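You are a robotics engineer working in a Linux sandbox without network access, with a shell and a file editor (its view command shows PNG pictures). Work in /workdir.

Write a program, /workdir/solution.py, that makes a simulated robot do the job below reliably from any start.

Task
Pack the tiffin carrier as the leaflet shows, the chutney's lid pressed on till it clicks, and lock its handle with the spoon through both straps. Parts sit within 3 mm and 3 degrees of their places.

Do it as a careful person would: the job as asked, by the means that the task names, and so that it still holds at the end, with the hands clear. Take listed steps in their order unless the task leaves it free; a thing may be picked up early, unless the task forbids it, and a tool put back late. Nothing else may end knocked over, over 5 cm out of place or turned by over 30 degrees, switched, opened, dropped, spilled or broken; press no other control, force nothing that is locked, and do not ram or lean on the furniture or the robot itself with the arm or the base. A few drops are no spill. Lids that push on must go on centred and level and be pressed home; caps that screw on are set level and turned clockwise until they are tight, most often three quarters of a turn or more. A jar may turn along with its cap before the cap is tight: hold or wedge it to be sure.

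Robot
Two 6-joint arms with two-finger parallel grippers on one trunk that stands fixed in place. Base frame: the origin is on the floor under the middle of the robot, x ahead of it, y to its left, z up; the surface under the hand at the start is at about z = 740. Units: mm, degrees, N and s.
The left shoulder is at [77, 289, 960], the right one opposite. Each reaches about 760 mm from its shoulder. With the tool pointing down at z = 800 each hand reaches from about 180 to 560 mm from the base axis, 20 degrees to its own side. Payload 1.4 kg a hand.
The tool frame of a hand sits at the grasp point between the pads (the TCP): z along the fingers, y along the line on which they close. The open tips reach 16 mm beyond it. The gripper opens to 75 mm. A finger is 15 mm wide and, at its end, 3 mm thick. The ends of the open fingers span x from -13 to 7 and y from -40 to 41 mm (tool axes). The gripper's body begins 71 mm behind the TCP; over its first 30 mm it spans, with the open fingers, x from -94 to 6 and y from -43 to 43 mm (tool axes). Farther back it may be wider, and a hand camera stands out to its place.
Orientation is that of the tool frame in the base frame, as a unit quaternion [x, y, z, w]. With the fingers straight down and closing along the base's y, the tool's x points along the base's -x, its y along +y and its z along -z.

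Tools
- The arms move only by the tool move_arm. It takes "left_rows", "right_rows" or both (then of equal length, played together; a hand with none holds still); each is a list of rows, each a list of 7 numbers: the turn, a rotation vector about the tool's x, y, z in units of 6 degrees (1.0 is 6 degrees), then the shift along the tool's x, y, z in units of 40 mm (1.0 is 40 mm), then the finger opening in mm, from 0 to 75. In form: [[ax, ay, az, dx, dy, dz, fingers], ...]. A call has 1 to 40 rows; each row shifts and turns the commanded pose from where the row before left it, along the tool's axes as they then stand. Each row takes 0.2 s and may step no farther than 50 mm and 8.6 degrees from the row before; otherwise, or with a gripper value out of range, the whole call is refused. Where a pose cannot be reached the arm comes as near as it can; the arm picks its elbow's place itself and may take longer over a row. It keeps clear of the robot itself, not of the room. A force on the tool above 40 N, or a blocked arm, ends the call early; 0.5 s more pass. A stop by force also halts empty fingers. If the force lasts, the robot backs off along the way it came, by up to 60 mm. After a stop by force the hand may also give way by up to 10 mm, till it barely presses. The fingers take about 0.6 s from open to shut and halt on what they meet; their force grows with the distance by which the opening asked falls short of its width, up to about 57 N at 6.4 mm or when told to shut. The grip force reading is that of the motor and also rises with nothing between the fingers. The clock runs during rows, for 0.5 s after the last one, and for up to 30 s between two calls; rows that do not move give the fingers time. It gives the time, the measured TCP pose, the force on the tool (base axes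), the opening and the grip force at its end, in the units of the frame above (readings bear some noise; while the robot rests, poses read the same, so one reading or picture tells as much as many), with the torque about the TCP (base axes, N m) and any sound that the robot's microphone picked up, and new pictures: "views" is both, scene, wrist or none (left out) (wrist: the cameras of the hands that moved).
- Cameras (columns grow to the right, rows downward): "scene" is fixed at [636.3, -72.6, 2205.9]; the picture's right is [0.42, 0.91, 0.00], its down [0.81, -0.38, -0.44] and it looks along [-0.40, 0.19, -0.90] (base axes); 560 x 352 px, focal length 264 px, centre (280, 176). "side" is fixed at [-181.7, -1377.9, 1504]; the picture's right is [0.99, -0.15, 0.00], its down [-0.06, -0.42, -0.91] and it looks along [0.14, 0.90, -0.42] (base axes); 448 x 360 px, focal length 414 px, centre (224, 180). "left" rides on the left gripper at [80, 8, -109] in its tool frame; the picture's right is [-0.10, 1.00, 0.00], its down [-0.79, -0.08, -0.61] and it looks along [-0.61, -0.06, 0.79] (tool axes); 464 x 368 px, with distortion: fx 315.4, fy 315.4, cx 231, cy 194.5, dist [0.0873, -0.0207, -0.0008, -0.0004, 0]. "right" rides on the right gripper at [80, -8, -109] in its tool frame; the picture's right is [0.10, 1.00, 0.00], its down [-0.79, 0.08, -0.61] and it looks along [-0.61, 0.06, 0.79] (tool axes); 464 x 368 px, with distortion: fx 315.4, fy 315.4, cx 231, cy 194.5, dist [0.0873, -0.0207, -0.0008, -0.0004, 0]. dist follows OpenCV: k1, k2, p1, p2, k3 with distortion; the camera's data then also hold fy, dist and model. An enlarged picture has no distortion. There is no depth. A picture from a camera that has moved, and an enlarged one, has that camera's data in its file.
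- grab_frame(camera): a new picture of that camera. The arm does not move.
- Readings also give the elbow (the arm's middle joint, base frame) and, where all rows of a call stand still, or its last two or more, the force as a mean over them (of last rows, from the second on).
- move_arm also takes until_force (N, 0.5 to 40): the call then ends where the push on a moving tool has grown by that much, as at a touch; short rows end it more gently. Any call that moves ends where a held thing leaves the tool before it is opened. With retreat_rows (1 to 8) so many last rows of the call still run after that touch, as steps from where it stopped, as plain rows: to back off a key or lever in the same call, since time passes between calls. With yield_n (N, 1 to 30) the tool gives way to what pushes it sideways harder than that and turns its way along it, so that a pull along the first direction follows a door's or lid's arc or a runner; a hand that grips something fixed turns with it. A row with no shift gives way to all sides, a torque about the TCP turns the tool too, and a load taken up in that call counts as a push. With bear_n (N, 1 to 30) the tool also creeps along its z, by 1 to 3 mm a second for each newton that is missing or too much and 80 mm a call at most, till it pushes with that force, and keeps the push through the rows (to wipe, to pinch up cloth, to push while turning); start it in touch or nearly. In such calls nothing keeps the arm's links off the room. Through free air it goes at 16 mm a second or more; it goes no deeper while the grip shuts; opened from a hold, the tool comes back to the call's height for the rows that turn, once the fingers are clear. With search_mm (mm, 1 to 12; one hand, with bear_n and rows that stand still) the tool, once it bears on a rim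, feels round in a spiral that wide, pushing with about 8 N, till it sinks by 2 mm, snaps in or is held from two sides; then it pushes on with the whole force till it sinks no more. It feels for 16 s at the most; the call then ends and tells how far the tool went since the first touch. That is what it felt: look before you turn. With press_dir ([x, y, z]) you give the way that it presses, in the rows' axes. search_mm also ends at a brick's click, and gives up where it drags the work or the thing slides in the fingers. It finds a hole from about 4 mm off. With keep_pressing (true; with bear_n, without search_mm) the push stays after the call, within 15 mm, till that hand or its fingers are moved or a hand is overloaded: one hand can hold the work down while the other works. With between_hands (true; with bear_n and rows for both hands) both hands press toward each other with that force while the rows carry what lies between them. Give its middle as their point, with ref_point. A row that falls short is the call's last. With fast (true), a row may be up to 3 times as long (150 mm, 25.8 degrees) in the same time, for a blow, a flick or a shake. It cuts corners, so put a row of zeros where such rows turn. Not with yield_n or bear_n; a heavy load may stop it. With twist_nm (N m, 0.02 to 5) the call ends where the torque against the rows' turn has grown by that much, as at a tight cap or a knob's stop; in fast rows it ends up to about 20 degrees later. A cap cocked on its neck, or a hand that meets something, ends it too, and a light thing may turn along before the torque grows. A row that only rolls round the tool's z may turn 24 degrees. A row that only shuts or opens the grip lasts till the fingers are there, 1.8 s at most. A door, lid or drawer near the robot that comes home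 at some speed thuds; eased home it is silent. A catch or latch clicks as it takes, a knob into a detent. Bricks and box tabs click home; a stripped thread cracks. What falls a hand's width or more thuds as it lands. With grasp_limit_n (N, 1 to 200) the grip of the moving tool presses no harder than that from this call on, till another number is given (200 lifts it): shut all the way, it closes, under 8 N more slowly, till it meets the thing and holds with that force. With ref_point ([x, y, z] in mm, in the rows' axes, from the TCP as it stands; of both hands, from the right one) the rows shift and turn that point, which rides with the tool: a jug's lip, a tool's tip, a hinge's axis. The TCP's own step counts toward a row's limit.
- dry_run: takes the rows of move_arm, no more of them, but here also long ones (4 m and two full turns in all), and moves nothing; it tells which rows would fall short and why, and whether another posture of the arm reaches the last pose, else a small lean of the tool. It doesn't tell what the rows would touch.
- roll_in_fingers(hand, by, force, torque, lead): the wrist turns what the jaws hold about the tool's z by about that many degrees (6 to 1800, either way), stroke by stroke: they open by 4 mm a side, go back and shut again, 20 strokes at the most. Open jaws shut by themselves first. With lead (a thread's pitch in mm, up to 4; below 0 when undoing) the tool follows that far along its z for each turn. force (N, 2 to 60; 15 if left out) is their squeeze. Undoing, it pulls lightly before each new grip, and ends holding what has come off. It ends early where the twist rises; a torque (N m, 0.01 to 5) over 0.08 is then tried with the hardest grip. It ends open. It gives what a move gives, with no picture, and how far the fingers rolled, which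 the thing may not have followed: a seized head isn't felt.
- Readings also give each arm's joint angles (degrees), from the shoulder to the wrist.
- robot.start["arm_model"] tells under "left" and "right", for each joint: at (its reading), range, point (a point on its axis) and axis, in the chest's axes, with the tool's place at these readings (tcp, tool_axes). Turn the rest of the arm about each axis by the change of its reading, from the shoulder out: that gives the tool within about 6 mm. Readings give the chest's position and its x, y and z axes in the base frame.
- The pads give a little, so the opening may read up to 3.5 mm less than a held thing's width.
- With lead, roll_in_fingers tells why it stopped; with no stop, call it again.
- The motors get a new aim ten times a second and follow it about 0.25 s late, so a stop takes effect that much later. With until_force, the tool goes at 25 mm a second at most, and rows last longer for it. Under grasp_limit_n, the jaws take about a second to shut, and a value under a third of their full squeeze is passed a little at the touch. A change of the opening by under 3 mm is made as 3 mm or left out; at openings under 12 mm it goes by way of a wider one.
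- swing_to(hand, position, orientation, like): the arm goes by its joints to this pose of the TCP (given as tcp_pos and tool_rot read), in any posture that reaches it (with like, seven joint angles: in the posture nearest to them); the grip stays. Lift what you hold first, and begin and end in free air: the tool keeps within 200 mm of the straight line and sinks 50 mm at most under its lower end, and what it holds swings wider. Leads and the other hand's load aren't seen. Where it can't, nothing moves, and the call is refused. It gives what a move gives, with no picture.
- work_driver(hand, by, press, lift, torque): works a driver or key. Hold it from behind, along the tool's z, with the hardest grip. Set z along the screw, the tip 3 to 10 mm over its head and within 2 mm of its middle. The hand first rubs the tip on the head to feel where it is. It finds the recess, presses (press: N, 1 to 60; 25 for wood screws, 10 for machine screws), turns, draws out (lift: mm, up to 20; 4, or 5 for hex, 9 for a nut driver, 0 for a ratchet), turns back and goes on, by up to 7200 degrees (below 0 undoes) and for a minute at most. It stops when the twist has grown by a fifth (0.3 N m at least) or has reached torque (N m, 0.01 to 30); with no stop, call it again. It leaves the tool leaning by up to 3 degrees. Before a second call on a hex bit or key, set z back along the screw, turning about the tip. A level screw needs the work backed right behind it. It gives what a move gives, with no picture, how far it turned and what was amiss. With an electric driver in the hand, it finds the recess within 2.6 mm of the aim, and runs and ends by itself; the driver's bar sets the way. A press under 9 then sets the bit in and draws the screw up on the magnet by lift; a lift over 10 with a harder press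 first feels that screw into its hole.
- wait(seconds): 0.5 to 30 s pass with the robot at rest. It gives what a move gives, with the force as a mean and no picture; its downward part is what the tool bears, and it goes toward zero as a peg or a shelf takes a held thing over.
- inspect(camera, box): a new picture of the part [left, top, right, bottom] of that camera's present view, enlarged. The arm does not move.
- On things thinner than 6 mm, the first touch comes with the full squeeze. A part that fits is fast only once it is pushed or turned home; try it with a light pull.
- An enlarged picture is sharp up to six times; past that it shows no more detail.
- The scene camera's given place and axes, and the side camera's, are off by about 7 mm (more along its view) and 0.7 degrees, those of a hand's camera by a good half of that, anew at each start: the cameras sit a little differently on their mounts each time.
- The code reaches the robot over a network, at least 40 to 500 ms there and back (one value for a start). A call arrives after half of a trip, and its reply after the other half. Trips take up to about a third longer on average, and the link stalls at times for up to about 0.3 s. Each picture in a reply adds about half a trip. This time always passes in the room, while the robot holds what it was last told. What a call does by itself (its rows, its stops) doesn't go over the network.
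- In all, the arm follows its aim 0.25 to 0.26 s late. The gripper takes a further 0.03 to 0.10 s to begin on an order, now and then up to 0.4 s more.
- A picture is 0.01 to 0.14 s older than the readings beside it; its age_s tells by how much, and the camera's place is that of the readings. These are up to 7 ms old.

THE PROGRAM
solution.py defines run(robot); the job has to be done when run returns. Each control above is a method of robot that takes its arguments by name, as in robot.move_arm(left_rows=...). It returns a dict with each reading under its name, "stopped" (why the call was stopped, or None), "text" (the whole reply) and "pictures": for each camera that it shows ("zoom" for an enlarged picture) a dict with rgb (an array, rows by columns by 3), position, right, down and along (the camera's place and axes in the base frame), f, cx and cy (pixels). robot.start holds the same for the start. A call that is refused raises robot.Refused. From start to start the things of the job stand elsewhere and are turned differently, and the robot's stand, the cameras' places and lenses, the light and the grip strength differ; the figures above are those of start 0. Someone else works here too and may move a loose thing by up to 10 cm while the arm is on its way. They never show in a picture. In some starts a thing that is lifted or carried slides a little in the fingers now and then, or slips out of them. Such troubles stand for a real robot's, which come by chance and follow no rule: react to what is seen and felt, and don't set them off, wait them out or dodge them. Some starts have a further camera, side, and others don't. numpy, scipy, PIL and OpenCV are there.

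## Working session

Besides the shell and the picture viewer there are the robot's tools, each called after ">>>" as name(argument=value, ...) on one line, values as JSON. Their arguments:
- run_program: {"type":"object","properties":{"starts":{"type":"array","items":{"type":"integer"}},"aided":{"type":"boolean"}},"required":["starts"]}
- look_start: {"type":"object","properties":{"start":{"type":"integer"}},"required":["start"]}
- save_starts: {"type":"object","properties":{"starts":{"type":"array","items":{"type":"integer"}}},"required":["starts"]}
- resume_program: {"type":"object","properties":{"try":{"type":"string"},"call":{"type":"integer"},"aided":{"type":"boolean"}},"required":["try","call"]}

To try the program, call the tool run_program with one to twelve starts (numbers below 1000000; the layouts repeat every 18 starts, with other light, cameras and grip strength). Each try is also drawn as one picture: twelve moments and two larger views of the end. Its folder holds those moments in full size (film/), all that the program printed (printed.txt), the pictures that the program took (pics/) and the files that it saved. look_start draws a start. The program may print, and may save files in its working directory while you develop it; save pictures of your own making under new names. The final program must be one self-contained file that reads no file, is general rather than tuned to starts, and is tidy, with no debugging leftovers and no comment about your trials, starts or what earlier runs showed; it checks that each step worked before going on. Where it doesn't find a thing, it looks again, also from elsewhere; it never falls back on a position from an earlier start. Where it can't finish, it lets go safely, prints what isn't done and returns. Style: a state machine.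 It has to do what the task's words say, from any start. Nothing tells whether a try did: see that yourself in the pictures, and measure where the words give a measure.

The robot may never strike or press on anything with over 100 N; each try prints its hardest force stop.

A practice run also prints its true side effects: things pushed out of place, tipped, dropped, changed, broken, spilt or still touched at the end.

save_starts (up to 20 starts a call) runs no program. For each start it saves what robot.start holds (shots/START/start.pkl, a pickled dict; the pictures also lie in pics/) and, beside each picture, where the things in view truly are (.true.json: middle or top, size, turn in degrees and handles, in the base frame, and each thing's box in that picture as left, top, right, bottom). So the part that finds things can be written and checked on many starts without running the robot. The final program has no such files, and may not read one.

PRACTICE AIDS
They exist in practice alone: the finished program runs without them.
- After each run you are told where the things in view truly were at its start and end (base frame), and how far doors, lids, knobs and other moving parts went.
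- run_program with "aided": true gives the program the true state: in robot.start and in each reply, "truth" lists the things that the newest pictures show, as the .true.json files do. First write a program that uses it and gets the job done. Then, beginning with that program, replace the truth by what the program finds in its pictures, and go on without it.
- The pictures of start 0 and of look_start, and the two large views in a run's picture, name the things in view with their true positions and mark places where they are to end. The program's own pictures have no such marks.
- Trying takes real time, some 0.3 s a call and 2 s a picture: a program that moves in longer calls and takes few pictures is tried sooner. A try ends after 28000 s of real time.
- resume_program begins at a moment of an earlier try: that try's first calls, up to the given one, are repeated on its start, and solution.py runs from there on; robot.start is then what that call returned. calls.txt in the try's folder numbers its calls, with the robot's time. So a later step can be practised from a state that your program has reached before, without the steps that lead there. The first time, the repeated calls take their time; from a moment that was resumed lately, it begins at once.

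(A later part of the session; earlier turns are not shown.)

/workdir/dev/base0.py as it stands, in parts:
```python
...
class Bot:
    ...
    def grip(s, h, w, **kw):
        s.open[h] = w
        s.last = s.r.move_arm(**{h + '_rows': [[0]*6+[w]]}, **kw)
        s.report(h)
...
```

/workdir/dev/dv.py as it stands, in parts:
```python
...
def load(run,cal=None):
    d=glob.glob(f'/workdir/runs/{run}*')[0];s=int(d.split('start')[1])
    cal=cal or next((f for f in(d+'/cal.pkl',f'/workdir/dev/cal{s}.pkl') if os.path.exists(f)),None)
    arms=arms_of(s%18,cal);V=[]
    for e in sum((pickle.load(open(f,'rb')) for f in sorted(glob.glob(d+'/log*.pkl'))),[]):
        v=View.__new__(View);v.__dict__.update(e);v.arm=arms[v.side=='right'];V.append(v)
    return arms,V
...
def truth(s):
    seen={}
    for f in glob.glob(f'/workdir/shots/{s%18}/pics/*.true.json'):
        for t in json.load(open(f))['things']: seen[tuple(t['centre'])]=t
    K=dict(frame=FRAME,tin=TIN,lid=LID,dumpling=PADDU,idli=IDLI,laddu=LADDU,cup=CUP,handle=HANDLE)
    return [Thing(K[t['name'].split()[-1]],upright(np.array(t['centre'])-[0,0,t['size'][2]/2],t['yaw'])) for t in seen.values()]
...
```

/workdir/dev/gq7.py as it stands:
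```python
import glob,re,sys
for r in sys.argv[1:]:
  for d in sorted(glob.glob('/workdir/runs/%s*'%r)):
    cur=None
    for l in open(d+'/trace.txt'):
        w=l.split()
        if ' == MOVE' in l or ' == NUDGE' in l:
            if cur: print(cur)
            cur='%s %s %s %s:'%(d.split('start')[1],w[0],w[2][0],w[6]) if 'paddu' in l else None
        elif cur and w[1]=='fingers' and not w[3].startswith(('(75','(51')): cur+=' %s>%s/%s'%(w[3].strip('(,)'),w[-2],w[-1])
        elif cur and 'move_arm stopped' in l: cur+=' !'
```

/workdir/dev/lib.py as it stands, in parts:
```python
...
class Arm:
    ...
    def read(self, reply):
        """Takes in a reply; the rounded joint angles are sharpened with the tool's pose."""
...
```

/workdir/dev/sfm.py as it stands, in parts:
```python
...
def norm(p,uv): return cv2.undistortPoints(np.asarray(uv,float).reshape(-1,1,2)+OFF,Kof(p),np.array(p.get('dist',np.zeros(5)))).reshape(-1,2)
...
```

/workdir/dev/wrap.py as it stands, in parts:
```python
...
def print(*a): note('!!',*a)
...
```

>>> run_program(starts=[0,1,2,3,4,5,6,7,8,9,11,12], aided=true)

```text
start 0: the program ran to its end; ended at 2319 s after 1325 calls; force stops 0; side effects: none; picture: runs/057_start0/film.png
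truly, at the start (base frame, mm): carrier frame middle [400.0, 45.0, 824.0], turned -77.0 degrees; tiffin tin middle [242.0, 222.0, 763.0], turned 77.0 degrees; tiffin tin middle [258.0, 403.0, 763.0], turned 105.0 degrees; tiffin tin middle [424.0, 420.0, 763.0], turned 96.0 degrees; shallow tiffin lid middle [396.0, 254.0, 748.0], turned 90.0 degrees; fried paddu dumpling middle [223.0, -103.0, 757.0], turned -90.0 degrees; fried paddu dumpling middle [301.0, -208.0, 757.0], turned -8.0 degrees; fried paddu dumpling middle [393.0, -349.0, 753.0], turned -135.0 degrees; fried paddu dumpling middle [550.0, -273.0, 753.0], turned 15.0 degrees; small idli middle [297.0, -79.0, 754.0], turned 14.0 degrees; small idli middle [204.0, -273.0, 754.0], turned 3.0 degrees; small idli middle [391.0, -93.0, 754.0], turned -115.0 degrees; boondi laddu middle [376.0, -195.0, 759.0], turned 169.0 degrees; boondi laddu middle [503.0, -190.0, 755.0], turned 53.0 degrees; chutney cup middle [225.0, 79.0, 754.0], turned 62.0 degrees; carrier handle middle [558.0, 207.0, 763.0], turned 84.0 degrees
truly, at the end (base frame, mm): carrier frame middle [400.0, 45.0, 824.0], turned -77.0 degrees; tiffin tin middle [242.0, 222.0, 763.0], turned 77.0 degrees; tiffin tin middle [258.0, 403.0, 763.0], turned 105.0 degrees; tiffin tin middle [424.0, 420.0, 763.0], turned 96.0 degrees; shallow tiffin lid middle [396.0, 254.0, 748.0], turned 90.0 degrees; fried paddu dumpling middle [223.0, -103.0, 757.0], turned -90.0 degrees; fried paddu dumpling middle [302.0, -208.0, 757.0], turned -10.0 degrees; fried paddu dumpling middle [393.0, -349.0, 753.0], turned -137.0 degrees; fried paddu dumpling middle [550.0, -273.0, 753.0], turned 20.0 degrees; small idli middle [298.0, -78.0, 754.0], turned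 14.0 degrees; small idli middle [205.0, -272.0, 754.0], turned 3.0 degrees; small idli middle [392.0, -93.0, 754.0], turned -115.0 degrees; boondi laddu middle [377.0, -195.0, 759.0], turned 169.0 degrees; boondi laddu middle [503.0, -190.0, 755.0], turned 53.0 degrees; chutney cup middle [225.0, 79.0, 754.0], turned 62.0 degrees; carrier handle middle [558.0, 207.0, 763.0], turned 84.0 degrees

start 1: the simulator could not run this start; take another

start 2: the program ran to its end; ended at 2744 s after 1570 calls; force stops 0; side effects: tf paddu0 broken; tf paddu3 broken; picture: runs/057_start2/film.png
truly, at the start (base frame, mm): carrier frame middle [418.0, -36.0, 824.0], turned -81.0 degrees; tiffin tin middle [267.0, 91.0, 763.0], turned 89.0 degrees; tiffin tin middle [321.0, 259.0, 763.0], turned 89.0 degrees; tiffin tin middle [479.0, 343.0, 763.0], turned 102.0 degrees; shallow tiffin lid middle [467.0, 123.0, 748.0], turned 90.0 degrees; fried paddu dumpling middle [272.0, -202.0, 757.0], turned -85.0 degrees; fried paddu dumpling middle [334.0, -188.0, 757.0], turned 9.0 degrees; fried paddu dumpling middle [318.0, -378.0, 757.0], turned -56.0 degrees; fried paddu dumpling middle [554.0, -146.0, 753.0], turned 88.0 degrees; small idli middle [648.0, -335.0, 750.0], turned -122.0 degrees; small idli middle [340.0, -290.0, 754.0], turned -105.0 degrees; small idli middle [467.0, -180.0, 754.0], turned 172.0 degrees; boondi laddu middle [432.0, -282.0, 759.0], turned 174.0 degrees; boondi laddu middle [421.0, -410.0, 759.0], turned 68.0 degrees; chutney cup middle [299.0, -95.0, 754.0], turned 76.0 degrees; carrier handle middle [575.0, 168.0, 763.0], turned -93.0 degrees
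truly, at the end (base frame, mm): carrier frame middle [418.0, -36.0, 824.0], turned -81.0 degrees; tiffin tin middle [267.0, 91.0, 763.0], turned 89.0 degrees; tiffin tin middle [321.0, 259.0, 763.0], turned 89.0 degrees; tiffin tin middle [479.0, 343.0, 763.0], turned 102.0 degrees; shallow tiffin lid middle [467.0, 123.0, 748.0], turned 90.0 degrees; fried paddu dumpling middle [272.0, -202.0, 757.0], turned -90.0 degrees; fried paddu dumpling middle [328.0, -191.0, 757.0], turned 8.0 degrees; fried paddu dumpling middle [316.0, -378.0, 757.0], turned -56.0 degrees; fried paddu dumpling middle [555.0, -142.0, 753.0], turned 87.0 degrees; small idli middle [648.0, -335.0, 750.0], turned -122.0 degrees; small idli middle [340.0, -290.0, 754.0], turned -105.0 degrees; small idli middle [467.0, -180.0, 754.0], turned 172.0 degrees; boondi laddu middle [432.0, -282.0, 759.0], turned 174.0 degrees; boondi laddu middle [421.0, -410.0, 759.0], turned 68.0 degrees; chutney cup middle [299.0, -95.0, 754.0], turned 76.0 degrees; carrier handle middle [575.0, 168.0, 763.0], turned -93.0 degrees

start 3: the program ran to its end; ended at 3007 s after 1717 calls; force stops 0; side effects: tf paddu0 broken; tf paddu1 broken; picture: runs/057_start3/film.png
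truly, at the start (base frame, mm): carrier frame middle [479.0, -60.0, 824.0], turned -101.0 degrees; tiffin tin middle [347.0, 101.0, 763.0], turned 86.0 degrees; tiffin tin middle [327.0, 260.0, 763.0], turned 80.0 degrees; tiffin tin middle [497.0, 312.0, 763.0], turned 102.0 degrees; shallow tiffin lid middle [502.0, 133.0, 748.0], turned 83.0 degrees; fried paddu dumpling middle [377.0, -216.0, 757.0], turned -18.0 degrees; fried paddu dumpling middle [376.0, -307.0, 757.0], turned -94.0 degrees; fried paddu dumpling middle [314.0, -379.0, 757.0], turned -13.0 degrees; fried paddu dumpling middle [394.0, -446.0, 753.0], turned 131.0 degrees; small idli middle [361.0, -111.0, 750.0], turned 1.0 degrees; small idli middle [394.0, -382.0, 754.0], turned 98.0 degrees; small idli middle [515.0, -195.0, 754.0], turned 161.0 degrees; boondi laddu middle [593.0, -413.0, 755.0], turned -156.0 degrees; boondi laddu middle [516.0, -404.0, 759.0], turned 54.0 degrees; chutney cup middle [321.0, -33.0, 754.0], turned -24.0 degrees; carrier handle middle [662.0, 201.0, 763.0], turned -86.0 degrees
truly, at the end (base frame, mm): carrier frame middle [479.0, -60.0, 824.0], turned -101.0 degrees; tiffin tin middle [347.0, 101.0, 763.0], turned 86.0 degrees; tiffin tin middle [327.0, 260.0, 763.0], turned 80.0 degrees; tiffin tin middle [497.0, 312.0, 763.0], turned 102.0 degrees; shallow tiffin lid middle [502.0, 133.0, 748.0], turned 83.0 degrees; fried paddu dumpling middle [377.0, -217.0, 757.0], turned -23.0 degrees; fried paddu dumpling middle [375.0, -308.0, 757.0], turned -96.0 degrees; fried paddu dumpling middle [314.0, -379.0, 757.0], turned -6.0 degrees; fried paddu dumpling middle [397.0, -449.0, 753.0], turned 137.0 degrees; small idli middle [361.0, -111.0, 750.0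], turned 1.0 degrees; small idli middle [394.0, -382.0, 754.0], turned 98.0 degrees; small idli middle [515.0, -195.0, 754.0], turned 161.0 degrees; boondi laddu middle [593.0, -413.0, 755.0], turned -156.0 degrees; boondi laddu middle [516.0, -404.0, 759.0], turned 54.0 degrees; chutney cup middle [321.0, -33.0, 754.0], turned -24.0 degrees; carrier handle middle [662.0, 201.0, 763.0], turned -86.0 degrees

start 4: the simulator could not run this start; take another

start 5: the program ran to its end; ended at 3574 s after 1753 calls; force stops 0; side effects: tf paddu0 broken; tf paddu2 broken; tf paddu3 broken; picture: runs/057_start5/film.png
truly, at the start (base frame, mm): carrier frame middle [441.0, -73.0, 824.0], turned -77.0 degrees; tiffin tin middle [278.0, 93.0, 763.0], turned 92.0 degrees; tiffin tin middle [300.0, 290.0, 763.0], turned 92.0 degrees; tiffin tin middle [633.0, 309.0, 763.0], turned -92.0 degrees; shallow tiffin lid middle [454.0, 159.0, 748.0], turned 82.0 degrees; fried paddu dumpling middle [305.0, -185.0, 757.0], turned 57.0 degrees; fried paddu dumpling middle [303.0, -422.0, 757.0], turned 45.0 degrees; fried paddu dumpling middle [373.0, -446.0, 753.0], turned 80.0 degrees; fried paddu dumpling middle [579.0, -5.0, 753.0], turned 32.0 degrees; small idli middle [373.0, -300.0, 754.0], turned 63.0 degrees; small idli middle [508.0, -357.0, 753.0], turned -83.0 degrees; small idli middle [374.0, -224.0, 754.0], turned 160.0 degrees; boondi laddu middle [668.0, -337.0, 755.0], turned -45.0 degrees; boondi laddu middle [569.0, -402.0, 755.0], turned 21.0 degrees; chutney cup middle [293.0, -17.0, 754.0], turned 103.0 degrees; carrier handle middle [577.0, 136.0, 763.0], turned -107.0 degrees
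truly, at the end (base frame, mm): carrier frame middle [441.0, -73.0, 824.0], turned -77.0 degrees; tiffin tin middle [278.0, 93.0, 763.0], turned 92.0 degrees; tiffin tin middle [300.0, 290.0, 763.0], turned 92.0 degrees; tiffin tin middle [633.0, 309.0, 763.0], turned -92.0 degrees; shallow tiffin lid middle [454.0, 159.0, 748.0], turned 82.0 degrees; fried paddu dumpling middle [305.0, -184.0, 757.0], turned 73.0 degrees; fried paddu dumpling middle [302.0, -421.0, 757.0], turned 42.0 degrees; fried paddu dumpling middle [398.0, -453.0, 753.0], turned 59.0 degrees; fried paddu dumpling middle [581.0, -4.0, 753.0], turned 29.0 degrees; small idli middle [373.0, -300.0, 754.0], turned 63.0 degrees; small idli middle [510.0, -356.0, 753.0], turned -85.0 degrees; small idli middle [374.0, -224.0, 754.0], turned 160.0 degrees; boondi laddu middle [668.0, -337.0, 755.0], turned -45.0 degrees; boondi laddu middle [569.0, -402.0, 755.0], turned 21.0 degrees; chutney cup middle [293.0, -17.0, 754.0], turned 103.0 degrees; carrier handle middle [577.0, 136.0, 763.0], turned -107.0 degrees

start 6: the program ran to its end; ended at 3228 s after 1823 calls; force stops 0; side effects: tf paddu1 broken; tf paddu2 broken; picture: runs/057_start6/film.png
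truly, at the start (base frame, mm): carrier frame middle [457.0, 52.0, 824.0], turned 109.0 degrees; tiffin tin middle [252.0, 209.0, 763.0], turned 102.0 degrees; tiffin tin middle [303.0, 388.0, 763.0], turned 78.0 degrees; tiffin tin middle [466.0, 432.0, 763.0], turned 100.0 degrees; shallow tiffin lid middle [406.0, 214.0, 748.0], turned 89.0 degrees; fried paddu dumpling middle [221.0, -131.0, 757.0], turned -81.0 degrees; fried paddu dumpling middle [251.0, -347.0, 755.0], turned 117.0 degrees; fried paddu dumpling middle [372.0, -116.0, 757.0], turned 73.0 degrees; fried paddu dumpling middle [289.0, -93.0, 757.0], turned -44.0 degrees; small idli middle [307.0, -204.0, 754.0], turned 67.0 degrees; small idli middle [313.0, -284.0, 754.0], turned 104.0 degrees; small idli middle [557.0, -282.0, 750.0], turned 3.0 degrees; boondi laddu middle [387.0, -198.0, 759.0], turned 178.0 degrees; boondi laddu middle [232.0, -265.0, 759.0], turned 147.0 degrees; chutney cup middle [217.0, 88.0, 754.0], turned 63.0 degrees; carrier handle middle [521.0, 232.0, 763.0], turned -80.0 degrees
truly, at the end (base frame, mm): carrier frame middle [457.0, 52.0, 824.0], turned 109.0 degrees; tiffin tin middle [252.0, 209.0, 763.0], turned 102.0 degrees; tiffin tin middle [303.0, 388.0, 763.0], turned 78.0 degrees; tiffin tin middle [466.0, 432.0, 763.0], turned 100.0 degrees; shallow tiffin lid middle [406.0, 214.0, 748.0], turned 89.0 degrees; fried paddu dumpling middle [218.0, -128.0, 757.0], turned -83.0 degrees; fried paddu dumpling middle [249.0, -348.0, 755.0], turned 99.0 degrees; fried paddu dumpling middle [371.0, -115.0, 757.0], turned 70.0 degrees; fried paddu dumpling middle [289.0, -91.0, 757.0], turned -49.0 degrees; small idli middle [306.0, -202.0, 754.0], turned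 67.0 degrees; small idli middle [311.0, -282.0, 754.0], turned 104.0 degrees; small idli middle [557.0, -282.0, 750.0], turned 3.0 degrees; boondi laddu middle [386.0, -197.0, 759.0], turned 178.0 degrees; boondi laddu middle [229.0, -261.0, 759.0], turned 146.0 degrees; chutney cup middle [217.0, 88.0, 754.0], turned 63.0 degrees; carrier handle middle [521.0, 232.0, 763.0], turned -80.0 degrees

start 7: the program ran to its end; ended at 4204 s after 2250 calls; force stops 0; side effects: tf paddu0 broken; tf paddu1 broken; tf paddu3 broken; picture: runs/057_start7/film.png
truly, at the start (base frame, mm): carrier frame middle [485.0, 157.0, 824.0], turned -169.0 degrees; tiffin tin middle [235.0, 307.0, 763.0], turned 105.0 degrees; tiffin tin middle [262.0, 477.0, 763.0], turned -1.0 degrees; tiffin tin middle [436.0, 560.0, 763.0], turned 2.0 degrees; shallow tiffin lid middle [401.0, 344.0, 748.0], turned 88.0 degrees; fried paddu dumpling middle [230.0, 0.0, 757.0], turned -88.0 degrees; fried paddu dumpling middle [313.0, 43.0, 757.0], turned -19.0 degrees; fried paddu dumpling middle [235.0, -97.0, 757.0], turned 109.0 degrees; fried paddu dumpling middle [329.0, -88.0, 757.0], turned -63.0 degrees; small idli middle [405.0, -163.0, 754.0], turned 141.0 degrees; small idli middle [493.0, -205.0, 750.0], turned 167.0 degrees; small idli middle [411.0, 9.0, 754.0], turned 172.0 degrees; boondi laddu middle [386.0, -88.0, 759.0], turned 171.0 degrees; boondi laddu middle [593.0, -182.0, 755.0], turned -121.0 degrees; chutney cup middle [238.0, 192.0, 754.0], turned 90.0 degrees; carrier handle middle [562.0, 389.0, 763.0], turned 96.0 degrees
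truly, at the end (base frame, mm): carrier frame middle [485.0, 157.0, 824.0], turned -169.0 degrees; tiffin tin middle [235.0, 307.0, 763.0], turned 105.0 degrees; tiffin tin middle [262.0, 477.0, 763.0], turned -1.0 degrees; tiffin tin middle [436.0, 560.0, 763.0], turned 2.0 degrees; shallow tiffin lid middle [401.0, 344.0, 748.0], turned 88.0 degrees; fried paddu dumpling middle [232.0, 2.0, 757.0], turned -87.0 degrees; fried paddu dumpling middle [316.0, 43.0, 757.0], turned -26.0 degrees; fried paddu dumpling middle [235.0, -98.0, 757.0], turned 108.0 degrees; fried paddu dumpling middle [331.0, -88.0, 757.0], turned -65.0 degrees; small idli middle [405.0, -164.0, 754.0], turned 141.0 degrees; small idli middle [493.0, -205.0, 750.0], turned 167.0 degrees; small idli middle [412.0, 9.0, 754.0], turned 172.0 degrees; boondi laddu middle [387.0, -88.0, 759.0], turned 171.0 degrees; boondi laddu middle [593.0, -182.0, 755.0], turned -121.0 degrees; chutney cup middle [238.0, 192.0, 754.0], turned 90.0 degrees; carrier handle middle [562.0, 389.0, 763.0], turned 96.0 degrees

start 8: the program ran to its end; ended at 3307 s after 1913 calls; force stops 0; side effects: tf paddu0 broken; tf paddu1 broken; tf paddu2 broken; picture: runs/057_start8/film.png
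truly, at the start (base frame, mm): carrier frame middle [452.0, 80.0, 824.0], turned -93.0 degrees; tiffin tin middle [279.0, 251.0, 763.0], turned 104.0 degrees; tiffin tin middle [299.0, 444.0, 763.0], turned 68.0 degrees; tiffin tin middle [516.0, 524.0, 763.0], turned -7.0 degrees; shallow tiffin lid middle [484.0, 283.0, 748.0], turned 101.0 degrees; fried paddu dumpling middle [314.0, -15.0, 757.0], turned 147.0 degrees; fried paddu dumpling middle [305.0, -156.0, 757.0], turned 90.0 degrees; fried paddu dumpling middle [548.0, -241.0, 753.0], turned 8.0 degrees; fried paddu dumpling middle [614.0, 139.0, 753.0], turned 90.0 degrees; small idli middle [380.0, -143.0, 754.0], turned 63.0 degrees; small idli middle [465.0, -213.0, 754.0], turned -2.0 degrees; small idli middle [460.0, -32.0, 754.0], turned 109.0 degrees; boondi laddu middle [460.0, -143.0, 759.0], turned 174.0 degrees; boondi laddu middle [642.0, -224.0, 755.0], turned 76.0 degrees; chutney cup middle [305.0, 135.0, 754.0], turned -178.0 degrees; carrier handle middle [688.0, 378.0, 763.0], turned 0.0 degrees
truly, at the end (base frame, mm): carrier frame middle [452.0, 80.0, 824.0], turned -93.0 degrees; tiffin tin middle [279.0, 251.0, 763.0], turned 104.0 degrees; tiffin tin middle [299.0, 444.0, 763.0], turned 68.0 degrees; tiffin tin middle [516.0, 524.0, 763.0], turned -7.0 degrees; shallow tiffin lid middle [484.0, 283.0, 748.0], turned 101.0 degrees; fried paddu dumpling middle [313.0, -16.0, 757.0], turned 147.0 degrees; fried paddu dumpling middle [306.0, -157.0, 757.0], turned 92.0 degrees; fried paddu dumpling middle [549.0, -242.0, 753.0], turned 6.0 degrees; fried paddu dumpling middle [617.0, 141.0, 753.0], turned 95.0 degrees; small idli middle [380.0, -143.0, 754.0], turned 63.0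 degrees; small idli middle [465.0, -213.0, 754.0], turned -2.0 degrees; small idli middle [460.0, -32.0, 754.0], turned 109.0 degrees; boondi laddu middle [460.0, -143.0, 759.0], turned 174.0 degrees; boondi laddu middle [642.0, -224.0, 755.0], turned 76.0 degrees; chutney cup middle [305.0, 135.0, 754.0], turned -178.0 degrees; carrier handle middle [688.0, 378.0, 763.0], turned 0.0 degrees

start 9: the program ran to its end; ended at 3174 s after 1640 calls; force stops 0; side effects: tf paddu1 broken; tf paddu3 broken; picture: runs/057_start9/film.png
truly, at the start (base frame, mm): carrier frame middle [498.0, -6.0, 824.0], turned 88.0 degrees; tiffin tin middle [286.0, 159.0, 763.0], turned 90.0 degrees; tiffin tin middle [271.0, 311.0, 763.0], turned 88.0 degrees; tiffin tin middle [443.0, 345.0, 763.0], turned 65.0 degrees; shallow tiffin lid middle [454.0, 155.0, 748.0], turned 83.0 degrees; fried paddu dumpling middle [475.0, -271.0, 757.0], turned 145.0 degrees; fried paddu dumpling middle [360.0, -336.0, 757.0], turned -145.0 degrees; fried paddu dumpling middle [282.0, -378.0, 755.0], turned 160.0 degrees; fried paddu dumpling middle [337.0, -115.0, 757.0], turned -172.0 degrees; small idli middle [351.0, -239.0, 754.0], turned 60.0 degrees; small idli middle [653.0, -350.0, 750.0], turned 77.0 degrees; small idli middle [365.0, -24.0, 750.0], turned 62.0 degrees; boondi laddu middle [632.0, -282.0, 755.0], turned 87.0 degrees; boondi laddu middle [427.0, -366.0, 759.0], turned 78.0 degrees; chutney cup middle [274.0, 55.0, 754.0], turned -175.0 degrees; carrier handle middle [563.0, 220.0, 763.0], turned -90.0 degrees
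truly, at the end (base frame, mm): carrier frame middle [498.0, -6.0, 824.0], turned 88.0 degrees; tiffin tin middle [286.0, 159.0, 763.0], turned 90.0 degrees; tiffin tin middle [271.0, 311.0, 763.0], turned 88.0 degrees; tiffin tin middle [443.0, 345.0, 763.0], turned 65.0 degrees; shallow tiffin lid middle [454.0, 155.0, 748.0], turned 83.0 degrees; fried paddu dumpling middle [474.0, -270.0, 757.0], turned 146.0 degrees; fried paddu dumpling middle [358.0, -333.0, 757.0], turned -143.0 degrees; fried paddu dumpling middle [282.0, -380.0, 753.0], turned 150.0 degrees; fried paddu dumpling middle [337.0, -113.0, 757.0], turned -174.0 degrees; small idli middle [350.0, -236.0, 754.0], turned 60.0 degrees; small idli middle [653.0, -350.0, 750.0], turned 77.0 degrees; small idli middle [365.0, -24.0, 750.0], turned 62.0 degrees; boondi laddu middle [632.0, -282.0, 755.0], turned 87.0 degrees; boondi laddu middle [424.0, -365.0, 759.0], turned 77.0 degrees; chutney cup middle [274.0, 55.0, 754.0], turned -175.0 degrees; carrier handle middle [563.0, 220.0, 763.0], turned -90.0 degrees

start 11: the program ran to its end; ended at 1947 s after 1036 calls; force stops 0; side effects: tf paddu0 broken; picture: runs/057_start11/film.png
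truly, at the start (base frame, mm): carrier frame middle [500.0, 10.0, 824.0], turned -108.0 degrees; tiffin tin middle [339.0, 142.0, 763.0], turned 89.0 degrees; tiffin tin middle [355.0, 292.0, 763.0], turned 80.0 degrees; tiffin tin middle [512.0, 355.0, 763.0], turned 83.0 degrees; shallow tiffin lid middle [550.0, 193.0, 748.0], turned 108.0 degrees; fried paddu dumpling middle [323.0, -156.0, 757.0], turned -84.0 degrees; fried paddu dumpling middle [323.0, -236.0, 757.0], turned -47.0 degrees; fried paddu dumpling middle [324.0, -316.0, 757.0], turned -10.0 degrees; fried paddu dumpling middle [504.0, -356.0, 757.0], turned -35.0 degrees; small idli middle [472.0, -132.0, 754.0], turned -61.0 degrees; small idli middle [417.0, -336.0, 754.0], turned -125.0 degrees; small idli middle [634.0, -354.0, 750.0], turned 63.0 degrees; boondi laddu middle [483.0, -235.0, 759.0], turned 175.0 degrees; boondi laddu middle [365.0, -67.0, 756.0], turned -62.0 degrees; chutney cup middle [294.0, 25.0, 754.0], turned 84.0 degrees; carrier handle middle [727.0, 256.0, 763.0], turned 6.0 degrees
truly, at the end (base frame, mm): carrier frame middle [500.0, 10.0, 824.0], turned -108.0 degrees; tiffin tin middle [339.0, 142.0, 763.0], turned 89.0 degrees; tiffin tin middle [355.0, 292.0, 763.0], turned 80.0 degrees; tiffin tin middle [512.0, 355.0, 763.0], turned 83.0 degrees; shallow tiffin lid middle [550.0, 193.0, 748.0], turned 108.0 degrees; fried paddu dumpling middle [321.0, -156.0, 757.0], turned -85.0 degrees; fried paddu dumpling middle [323.0, -237.0, 757.0], turned -49.0 degrees; fried paddu dumpling middle [391.0, -278.0, 757.0], turned -16.0 degrees; fried paddu dumpling middle [504.0, -355.0, 757.0], turned -28.0 degrees; small idli middle [472.0, -132.0, 754.0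], turned -61.0 degrees; small idli middle [417.0, -336.0, 754.0], turned -125.0 degrees; small idli middle [634.0, -354.0, 750.0], turned 63.0 degrees; boondi laddu middle [483.0, -235.0, 759.0], turned 175.0 degrees; boondi laddu middle [365.0, -67.0, 756.0], turned -62.0 degrees; chutney cup middle [294.0, 25.0, 754.0], turned 84.0 degrees; carrier handle middle [727.0, 256.0, 763.0], turned 6.0 degrees

start 12: the program ran to its end; ended at 2270 s after 1241 calls; force stops 0; side effects: tf paddu2 broken; tf paddu3 broken; picture: runs/057_start12/film.png
truly, at the start (base frame, mm): carrier frame middle [490.0, 10.0, 824.0], turned -77.0 degrees; tiffin tin middle [360.0, 174.0, 763.0], turned 84.0 degrees; tiffin tin middle [340.0, 334.0, 763.0], turned 94.0 degrees; tiffin tin middle [540.0, 418.0, 763.0], turned -31.0 degrees; shallow tiffin lid middle [556.0, 171.0, 748.0], turned -81.0 degrees; fried paddu dumpling middle [352.0, -145.0, 757.0], turned -96.0 degrees; fried paddu dumpling middle [508.0, -128.0, 757.0], turned -81.0 degrees; fried paddu dumpling middle [366.0, -222.0, 757.0], turned -103.0 degrees; fried paddu dumpling middle [430.0, -161.0, 757.0], turned 15.0 degrees; small idli middle [514.0, -396.0, 753.0], turned 135.0 degrees; small idli middle [431.0, -288.0, 754.0], turned -6.0 degrees; small idli middle [501.0, -233.0, 754.0], turned -83.0 degrees; boondi laddu middle [667.0, -255.0, 755.0], turned 119.0 degrees; boondi laddu middle [723.0, -325.0, 755.0], turned 136.0 degrees; chutney cup middle [355.0, 50.0, 754.0], turned 86.0 degrees; carrier handle middle [666.0, 33.0, 763.0], turned 86.0 degrees
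truly, at the end (base frame, mm): carrier frame middle [490.0, 10.0, 824.0], turned -77.0 degrees; tiffin tin middle [360.0, 174.0, 763.0], turned 84.0 degrees; tiffin tin middle [340.0, 334.0, 763.0], turned 94.0 degrees; tiffin tin middle [540.0, 418.0, 763.0], turned -31.0 degrees; shallow tiffin lid middle [556.0, 171.0, 748.0], turned -81.0 degrees; fried paddu dumpling middle [336.0, -172.0, 757.0], turned -98.0 degrees; fried paddu dumpling middle [529.0, -124.0, 755.0], turned -83.0 degrees; fried paddu dumpling middle [365.0, -224.0, 757.0], turned -102.0 degrees; fried paddu dumpling middle [430.0, -163.0, 757.0], turned 24.0 degrees; small idli middle [512.0, -402.0, 753.0], turned 133.0 degrees; small idli middle [430.0, -290.0, 754.0], turned -7.0 degrees; small idli middle [501.0, -235.0, 754.0], turned -84.0 degrees; boondi laddu middle [667.0, -255.0, 755.0], turned 119.0 degrees; boondi laddu middle [723.0, -325.0, 755.0], turned 136.0 degrees; chutney cup middle [355.0, 50.0, 754.0], turned 86.0 degrees; carrier handle middle [666.0, 33.0, 763.0], turned 86.0 degrees
```

```bash
cd /workdir && cat > dev/gq11.py <<'E'
import glob,re,numpy as np,sys
B={0:[],2:[0,3],3:[0,1],5:[0,2,3],6:[1,2],7:[0,1,3],8:[0,1,2],9:[1,3],11:[0],12:[2,3]}
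R=[]
for s,b in B.items():
    d='/workdir/runs/057_start%d'%s
    T,E=[eval(l) for l in open(d+'/truth.txt')]
    P=np.array([t['centre'] for t in T])
    for blk in open(d+'/grip.txt').read().split('# ')[1:]:
        L=blk.strip().split('\n');c=np.array(re.findall(r'-?[\d.]+',L[0][2:]),float)
        i=np.argmin(np.linalg.norm((P-c)[:,:2],axis=1))
        e=np.array([re.findall(r'0>([\d.]+)/([\d.]+)',l)[-1] for l in L[1:]],float).reshape(-1,2)
        R.append((L[0][0],s,i,i in b,len(e),L[1:],e,[t['size'] for t in E]))
if __name__=='__main__':
  for r in sorted(R,key=lambda r:(r[0],r[3])):
    e=r[6];print(*r[:5],' '.join('%.0f'%w for w in e[:,0]),'Fmax',e[:,1].max() if len(e) else '')
  print(R[-1][-1])
E
python3 dev/gq11.py
```

```text
A 0 2 False 30 36 38 36 32 37 36 38 37 36 37 37 36 36 36 37 37 36 36 36 37 37 33 37 37 37 36 38 37 36 37 Fmax 17.6
A 2 2 False 30 38 37 37 37 36 37 38 35 37 38 37 37 36 34 33 37 37 38 34 37 38 36 37 38 36 37 37 38 36 36 Fmax 4.6
A 3 2 False 30 37 37 36 37 37 37 37 36 36 37 36 37 37 33 34 37 34 37 37 36 37 37 37 39 37 37 37 35 37 37 Fmax 5.0
A 5 1 False 30 33 36 37 37 36 37 37 38 37 37 37 36 37 37 37 36 38 37 36 37 37 36 36 33 37 37 38 37 37 37 Fmax 4.5
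A 6 0 False 30 35 37 38 38 37 37 37 38 37 34 37 37 37 37 37 37 36 37 37 38 38 35 37 36 36 36 37 37 37 37 Fmax 4.4
A 7 2 False 30 37 37 37 32 38 34 37 37 38 37 35 36 37 37 38 38 37 37 37 35 37 37 35 34 37 35 36 37 37 37 Fmax 3.1
A 8 3 False 30 32 36 39 32 37 33 38 34 30 36 37 33 37 33 36 33 32 33 37 37 33 33 33 35 36 37 38 37 37 37 Fmax 14.1
A 9 2 False 30 36 38 37 35 38 38 37 37 37 34 37 37 34 37 37 38 37 37 37 38 37 37 37 34 37 38 37 37 37 38 Fmax 2.7
A 11 1 False 30 32 35 37 36 37 37 37 34 36 35 37 36 37 37 37 33 36 37 36 37 37 34 37 36 34 34 35 35 37 36 Fmax 9.5
B 0 1 False 30 36 36 35 37 37 37 36 36 36 36 35 38 36 34 36 37 34 37 35 36 34 37 35 35 35 34 36 35 35 36 Fmax 3.2
B 2 1 False 30 36 35 36 36 37 38 34 35 35 36 37 35 37 35 36 36 34 35 36 35 34 35 33 36 32 33 31 32 31 32 Fmax 2.8
B 6 3 False 30 32 34 35 35 34 34 34 34 32 32 35 33 31 34 33 33 32 32 31 33 31 33 33 32 32 32 31 28 31 32 Fmax 3.8
B 9 0 False 30 34 36 36 34 37 34 36 35 34 34 35 34 35 36 35 36 34 33 35 35 34 36 35 35 34 35 35 35 35 35 Fmax 2.5
B 3 1 True 30 36 37 37 36 34 32 32 33 32 31 30 32 31 30 33 31 31 30 31 31 28 29 32 27 31 28 30 27 30 30 Fmax 5.2
B 5 0 True 30 36 34 35 34 36 34 35 36 32 32 35 30 32 30 33 32 29 31 30 33 30 29 29 31 29 32 33 31 29 29 Fmax 3.0
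B 7 1 True 30 35 36 34 34 26 29 30 26 31 29 31 24 31 31 28 31 31 29 29 29 29 28 31 28 26 28 27 31 31 30 Fmax 12.0
B 8 0 True 30 36 36 35 37 33 35 36 37 37 35 35 30 35 33 34 34 31 33 31 32 30 31 32 30 32 31 30 30 30 30 Fmax 6.4
B 12 2 True 30 37 38 35 35 36 36 36 36 35 35 33 35 35 33 35 33 34 32 34 33 33 34 33 34 31 32 32 31 31 31 Fmax 2.7
C 0 0 False 30 35 35 37 36 36 37 36 37 35 35 34 34 35 35 35 34 36 33 35 35 37 35 35 36 34 35 35 35 34 34 Fmax 3.3
C 11 3 False 30 35 37 36 36 37 36 34 34 36 35 35 35 34 35 35 36 35 36 35 36 35 36 35 36 34 36 35 36 36 34 Fmax 3.0
C 2 3 True 30 36 38 35 35 35 36 35 35 36 34 35 35 34 35 36 36 34 35 35 36 35 33 32 33 36 35 33 35 33 35 Fmax 2.8
C 3 0 True 30 36 35 36 34 36 36 34 35 34 33 36 34 32 35 35 35 33 33 34 36 34 33 35 32 34 34 34 33 33 34 Fmax 3.6
C 5 2 True 14 35 32 32 30 31 24 30 30 27 28 26 25 23 0 Fmax 45.6
C 6 1 True 30 34 34 35 36 36 36 37 34 36 29 32 32 33 32 32 34 32 31 32 30 32 32 25 26 31 24 27 27 24 26 Fmax 20.6
C 7 3 True 30 34 35 31 33 33 33 32 31 32 28 28 29 30 24 28 26 28 27 28 28 26 28 26 28 28 28 27 28 24 26 Fmax 5.2
C 8 1 True 30 36 38 36 36 33 32 33 32 33 32 33 35 34 33 32 33 30 33 31 32 30 33 30 31 31 32 29 30 30 32 Fmax 2.6
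C 9 1 True 27 35 37 37 37 38 37 37 36 34 35 34 34 33 33 32 33 34 32 32 31 32 32 32 31 32 31 13 Fmax 2.9
C 12 3 True 30 35 37 35 37 37 35 36 37 36 34 37 36 35 34 35 35 32 34 34 34 35 34 33 34 33 34 35 35 35 35 Fmax 3.1
D 0 3 False 30 37 36 35 36 35 37 36 37 36 36 36 36 36 36 37 36 36 37 36 36 37 36 36 36 35 35 36 37 36 36 Fmax 3.0
D 3 3 False 30 36 36 36 37 37 35 37 35 36 36 37 36 36 36 36 35 36 32 32 32 35 34 32 34 35 34 35 32 35 34 Fmax 3.6
D 12 1 False 8 36 37 37 33 33 34 32 0 Fmax 41.8
D 2 0 True 30 36 37 35 35 37 33 33 35 33 35 35 35 33 35 34 35 35 35 33 34 35 34 33 35 33 34 33 32 33 32 Fmax 2.9
D 5 3 True 30 37 36 36 35 35 34 34 33 33 35 34 33 32 33 32 34 33 34 34 33 34 32 33 32 34 33 34 33 33 32 Fmax 2.5
D 6 2 True 30 36 37 36 38 36 36 37 36 37 36 35 36 37 36 37 37 35 37 35 36 34 36 36 34 37 35 33 34 35 34 Fmax 2.7
D 7 0 True 30 36 35 34 34 33 32 35 34 33 32 33 34 34 32 34 32 32 32 31 33 32 33 31 32 34 33 32 32 32 33 Fmax 3.5
D 8 2 True 30 35 35 36 36 37 36 37 36 36 35 36 37 35 36 32 35 34 29 32 34 33 32 32 32 33 32 31 32 32 33 Fmax 6.7
D 9 3 True 30 35 36 36 37 36 35 35 34 34 34 33 33 33 33 33 33 33 35 32 34 34 33 33 34 33 33 33 33 35 33 Fmax 2.6
D 11 0 True 28 37 35 37 37 37 36 37 37 36 35 37 36 35 37 36 36 36 37 36 36 37 35 36 34 35 36 34 0 Fmax 29.3
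[[40.0, 38.0, 26.0], [40.0, 38.0, 26.0], [40.0, 38.0, 26.0], [40.0, 38.0, 26.0]]
```

```bash
cd /workdir && cat > dev/gq12.py <<'E'
from gq11 import *
for r in R:
    if r[0]=='A':
        e=r[6]
        print(r[1],' '.join('%.1f/%.1f%s'%(*e[k],'!'*r[5][k].count('!')) for k in range(30) if e[k,0]<34.5), '| w0 first/last %.1f %.1f'%tuple(np.median((e[:,0]+e[:,1]/.9)[s]) for s in (slice(0,8),slice(-8,None))))
E
cd dev; python3 gq12.py; cd ..; grep -n "SoftGrip(" dev/src051/i_plan.py; sed -n '/^def seize/,/^def refit_load/p' dev/src051/j_hands.py | sed -n 14,30p; python3 dev/gq7.py 051 | awk '{print $1,$2,$6,$7,$8}' | tr '\n' ';'
```

```text
0 32.2/17.6 32.8/4.5 | w0 first/last 38.4 38.4
2 34.2/4.6 33.1/4.3 34.2/4.0 | w0 first/last 38.7 38.7
3 32.9/5.0 33.9/4.8 33.9/3.3 | w0 first/last 38.5 38.9
5 32.7/4.4 32.7/4.5 | w0 first/last 38.3 38.2
6 34.4/4.4 | w0 first/last 38.4 38.3
7 32.1/0.6 34.0/2.2 33.8/2.5 | w0 first/last 38.2 37.8
8 32.3/5.2 31.9/4.2 33.4/3.7 34.2/3.6 29.6/14.1 32.7/2.7 33.1/2.6 33.4/3.0 31.9/3.8 33.4/2.6 32.7/4.2 33.1/2.4 33.4/2.6 | w0 first/last 38.1 37.5
9 33.8/2.1 33.8/2.7 33.8/2.2 | w0 first/last 38.2 38.2
11 31.7/9.5 33.9/2.5 33.0/4.1 33.9/3.2 33.9/3.0 33.6/3.1 | w0 first/last 38.5 38.1
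26:class SoftGrip(Grip):
41:    PADDU: SoftGrip(PADDU, 6.5, (51, 0, 42), 1, np.arange(-15, 16, 5), roll_cost=1),
42:    IDLI: SoftGrip(IDLI, 7.5, (56, 0, 48), 2, np.arange(-8, 9, 4), roll_cost=6),
43:    LADDU: SoftGrip(LADDU, 7, (46, 0, 37), 2, np.arange(-10, 11, 5), roll_cost=16),
        if not arm.creep(shift(*distance * back) @ goal, 16 + distance, 1.0, tries=4):
            raise Lost(thing)
    arm.settle(goal, 1.1, tries=5)
    if thing.shape.soft:
        arm.fingers(min(move.opening, grip.width + 3.5))
    arm.fingers(grip.hold, grip.force)
    if not grip.holds(arm):
        arm.fingers(move.opening)
        raise Lost(thing)
    arm.held, arm.grip = thing, grip
    arm.grasp = shift(*(inverse(arm.pose) @ goal)[:3, 3] * [1, 0, 1]) @ inverse(move.grasp)
    room.things.remove(thing)


def refit_load(room, arm, views, spread, scales=(1, 3)):
```

```bash
cd /workdir && cat > dev/gq13.py <<'E'
import glob,re,sys,numpy as np
R={}
for r in sys.argv[1:]:
  for d in sorted(glob.glob('/workdir/runs/%s*'%r)):
    cur=None
    for l in open(d+'/trace.txt'):
        w=l.split()
        if ' == MOVE' in l or ' == NUDGE' in l: cur=w[4]
        elif cur and w[1]=='fingers' and w[3]=='(0,' and w[4] in('1)','2)'): R.setdefault(cur,[]).append((float(w[-2]),float(w[-1])))
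for k,v in R.items():
    v=sorted(v);print(k,len(v),' '.join('%.1f/%.1f'%x for x in v[:16]),'...',v[len(v)//2],v[-1])
E
python3 dev/gq13.py 051 056; grep -n "IDLI =\|LADDU =\|PADDU =" src/*.py; grep -n "steps\|\.force" src/*.py; grep -n "def nudge" -A32 src/k_packer.py
```

```text
paddu 121 31.3/2.2 31.6/6.0 31.8/8.9 32.4/4.2 32.4/4.5 32.6/4.2 32.8/3.5 32.9/1.5 32.9/4.6 33.3/2.6 33.5/3.1 33.6/2.1 33.6/2.8 33.6/2.9 33.6/3.2 33.8/2.7 ... (35.6, 2.7) (37.4, 2.0)
idli 95 38.8/16.3 40.3/20.6 41.1/5.1 41.2/6.4 41.2/6.9 41.4/6.6 41.4/7.4 41.6/5.3 41.6/5.4 42.2/1.7 42.3/3.1 42.3/3.2 42.4/1.8 42.4/3.0 42.4/3.2 42.5/2.1 ... (43.2, 6.4) (44.6, 1.8)
laddu 69 30.7/6.3 30.8/4.5 30.9/4.8 30.9/4.9 31.0/5.2 31.1/5.7 31.2/2.3 31.2/3.5 31.2/4.3 31.2/5.4 31.2/5.9 31.2/6.1 31.2/6.3 31.3/2.9 31.3/4.0 31.3/5.9 ... (31.6, 3.8) (33.8, 4.9)
src/bb_parts.py:24:PADDU = Shape("paddu", balls=[[(0, 0, 13), (19.75, 19.75, 14.5)]], soft=True)
src/bb_parts.py:25:IDLI = Shape("idli", balls=[[(0, 0, 10), (22.9, 22.9, 11.2)]], soft=True)
src/bb_parts.py:26:LADDU = Shape("laddu", balls=[[(0, 0, 15), (16.7, 16.7, 16.7)]], soft=True)
src/c_arm.py:152:        steps = inverse(tools[:-1]) @ tools[1:]
src/c_arm.py:153:        rows = np.c_[to_rotvec(steps[:, :3, :3]) / 6, steps[:, :3, 3] / 40,
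src/c_arm.py:154:                     np.full(len(steps), self.opening)]
src/c_arm.py:310:    steps = inverse(tools[:-1]) @ tools[1:]
src/c_arm.py:311:    counts = np.maximum(length(steps[:, :3, 3]) / 42, length(to_rotvec(steps[:, :3, :3])) / 7.5)
src/g_find.py:47:    steps = CELL * np.arange(-int(shape.radius / CELL) - 4, int(shape.radius / CELL) + 5)
src/g_find.py:48:    cells, disc = grid(steps, steps, [height]), shape in ROUND or shape is FRAME
src/g_find.py:53:        kernel = (inside / inside.sum() - beside / beside.sum()).reshape(len(steps), -1)
src/h_room.py:198:        steps = np.arange(-140, 141, 28)
src/h_room.py:199:        offsets = grid(steps, steps, [0, 35, 70, 120])
src/i_plan.py:11:    steps = ()
src/i_plan.py:15:        self.point, self.width, self.force, self.slack = point, width, force, slack
src/i_plan.py:29:    force limit by some newtons as they meet it, so they first close in by steps, until they feel it."""
src/i_plan.py:31:    def __init__(self, shape, deepest, openings, steps, force, rolls, roll_cost):
src/i_plan.py:35:        self.grasps, self.costs, self.steps = self.grasps[kept], self.costs[kept], steps
src/j_hands.py:72:    for opening in grip.steps:
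src/j_hands.py:76:    arm.fingers(grip.hold, grip.force)
src/k_packer.py:231:        steps = np.linspace([x / count, y / count, 2], [x, y, 2], count)
src/k_packer.py:232:        goals = pose(at=thing.pose[:3, 3] + steps - transform(arm.pose, point)) @ arm.pose
src/k_packer.py:446:                arm.fingers(arm.opening, arm.grip.force)
224:    def nudge(self):
225-        """Shifts a part toward its place, as far as the hand has room, without taking it out of its tin."""
226-        arm, thing = self.move.arm, self.move.thing
227-        x, y, _ = (self.target() - thing.pose)[:3, 3]
228-        self.placings[self.number] += 1
229-        seize(self.room, self.move)
230-        point, count = arm.grasp[:3, 3], int(np.hypot(x, y) / 5) + 1
231-        steps = np.linspace([x / count, y / count, 2], [x, y, 2], count)
232-        goals = pose(at=thing.pose[:3, 3] + steps - transform(arm.pose, point)) @ arm.pose
233-        gaps = self.room.clearance(goals, arm.grip.release)
234-        goal = goals[np.logical_and.accumulate(gaps >= min(gaps[0] - 0.5, 0))][-1]
235-        if count > 1:
236-            arm.creep(goal, 10, 1, point)
237-        arm.settle(goal, 0.5, point, loose=EZ)
238-        return self.release
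239-
240-    def sight(self):
241-        """Measures the carrier with the hand that is about to put something on it."""
242-        room, arm, points = self.room, self.move.arm, self.landmarks()
243-        room.park()
244-        if arm.held.shape is SPOON:
245-            view, = room.views_of(points, FROM_ABOVE)
246-            room.park()
247-        else:
248-            room.travel(arm, room.sighting(arm, self.target() @ inverse(self.goal) @ self.way[0], points))
249-            view = arm.look_at(points)
250-        self.measure_carrier([view])
251-        if arm.held.shape is CAP and not self.clicked:
252-            refit(room, self.base(self.number), [view], [1.5, 1.5, 0.3, 0, 0, 0])
253-        change, self.goal = self.target() @ inverse(self.goal), self.target()
254-        moved = length(twist_between(self.way[-1], change @ self.way[-1])) > 6
255-        self.way = self.planner.onward(arm, self.goal) if moved else [change @ tool for tool in self.way]
256-        return self.bring if self.way else self.put_aside
```

```bash
cd /workdir && cat > dev/gq14.py <<'E'
import pickle,sys,glob,numpy as np,os
n=0
for d in sorted(glob.glob('/workdir/runs/%s*'%sys.argv[1])):
    if not os.path.exists(d+'/calls.pkl'): continue
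    C=pickle.load(open(d+'/calls.pkl','rb'));cur=None
    for i,(nm,k,o) in enumerate(C):
        if nm!='move_arm': continue
        s='left' if 'left_rows' in k else 'right'
        if cur and s==cur[0] and k[s+'_rows'][-1][-1]>0:
            v=np.array(cur[3]);n+=1
            if np.ptp(v[:,0])>.8 or v[1:,1].mean()>5.5-1*(cur[1]==1): print(d[-3:],cur[:3],' '.join('%.1f/%.1f'%tuple(x) for j,x in enumerate(v) if j<2 or abs(x[0]-v[j-1,0])>.4 or j==len(v)-1))
            cur=None
        if k.get('grasp_limit_n',9)<3 and not cur: cur=(s,k['grasp_limit_n'],i,[])
        if cur and s==cur[0]: cur[3].append((o[s+'_gripper_width'],o[s+'_finger_force']))
print(n)
E
python3 dev/gq14.py 051 2>/dev/null
```

```text
t71 ('right', 1, 308) 31.8/8.9 30.8/6.8 31.1/5.8
t71 ('right', 2, 453) 42.3/3.1 42.3/2.4 40.2/3.0 40.2/5.4
t76 ('left', 2, 500) 41.6/5.4 41.6/5.6 41.6/5.7
t76 ('left', 2, 541) 42.8/5.0 28.8/3.4 12.4/0.1 0.0/39.2 0.0/39.6
t76 ('left', 2, 687) 41.2/6.4 41.2/5.4 41.2/5.5
t76 ('left', 2, 847) 31.2/6.3 31.2/6.1 31.2/5.5
t78 ('left', 2, 525) 42.8/7.0 42.8/5.8 42.8/6.1
t79 ('left', 1, 275) 32.4/4.5 32.4/4.9 32.4/5.2
t79 ('left', 2, 577) 43.2/5.9 43.2/6.1 43.2/6.4
t81 ('right', 2, 855) 31.0/5.2 31.0/5.4 31.0/5.7
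t82 ('left', 2, 746) 31.9/5.7 31.9/5.8 31.9/6.3
t82 ('left', 2, 821) 31.2/6.1 31.2/6.5 31.2/5.7
t83 ('right', 1, 349) 37.0/0.4 32.1/1.4 12.8/0.1 0.0/37.3 0.0/37.9
t83 ('right', 2, 557) 43.2/6.4 43.2/6.0 43.4/5.5
t83 ('left', 2, 819) 31.8/6.0 31.9/6.0 31.9/6.1
t85 ('left', 1, 342) 31.6/6.0 32.3/5.5 32.3/5.7
t85 ('left', 2, 782) 31.6/6.0 31.6/6.1 31.6/6.8
t86 ('right', 2, 690) 31.3/5.9 31.3/6.2 31.3/5.7
t88 ('left', 1, 428) 36.3/1.4 36.2/0.8 31.8/4.8 31.8/4.2
t88 ('left', 2, 564) 42.9/7.3 43.1/5.9 43.1/6.2
t88 ('right', 2, 621) 41.2/6.9 41.2/6.5 41.2/6.9
t88 ('right', 2, 789) 31.5/6.4 31.6/6.3 31.6/6.5
135
```

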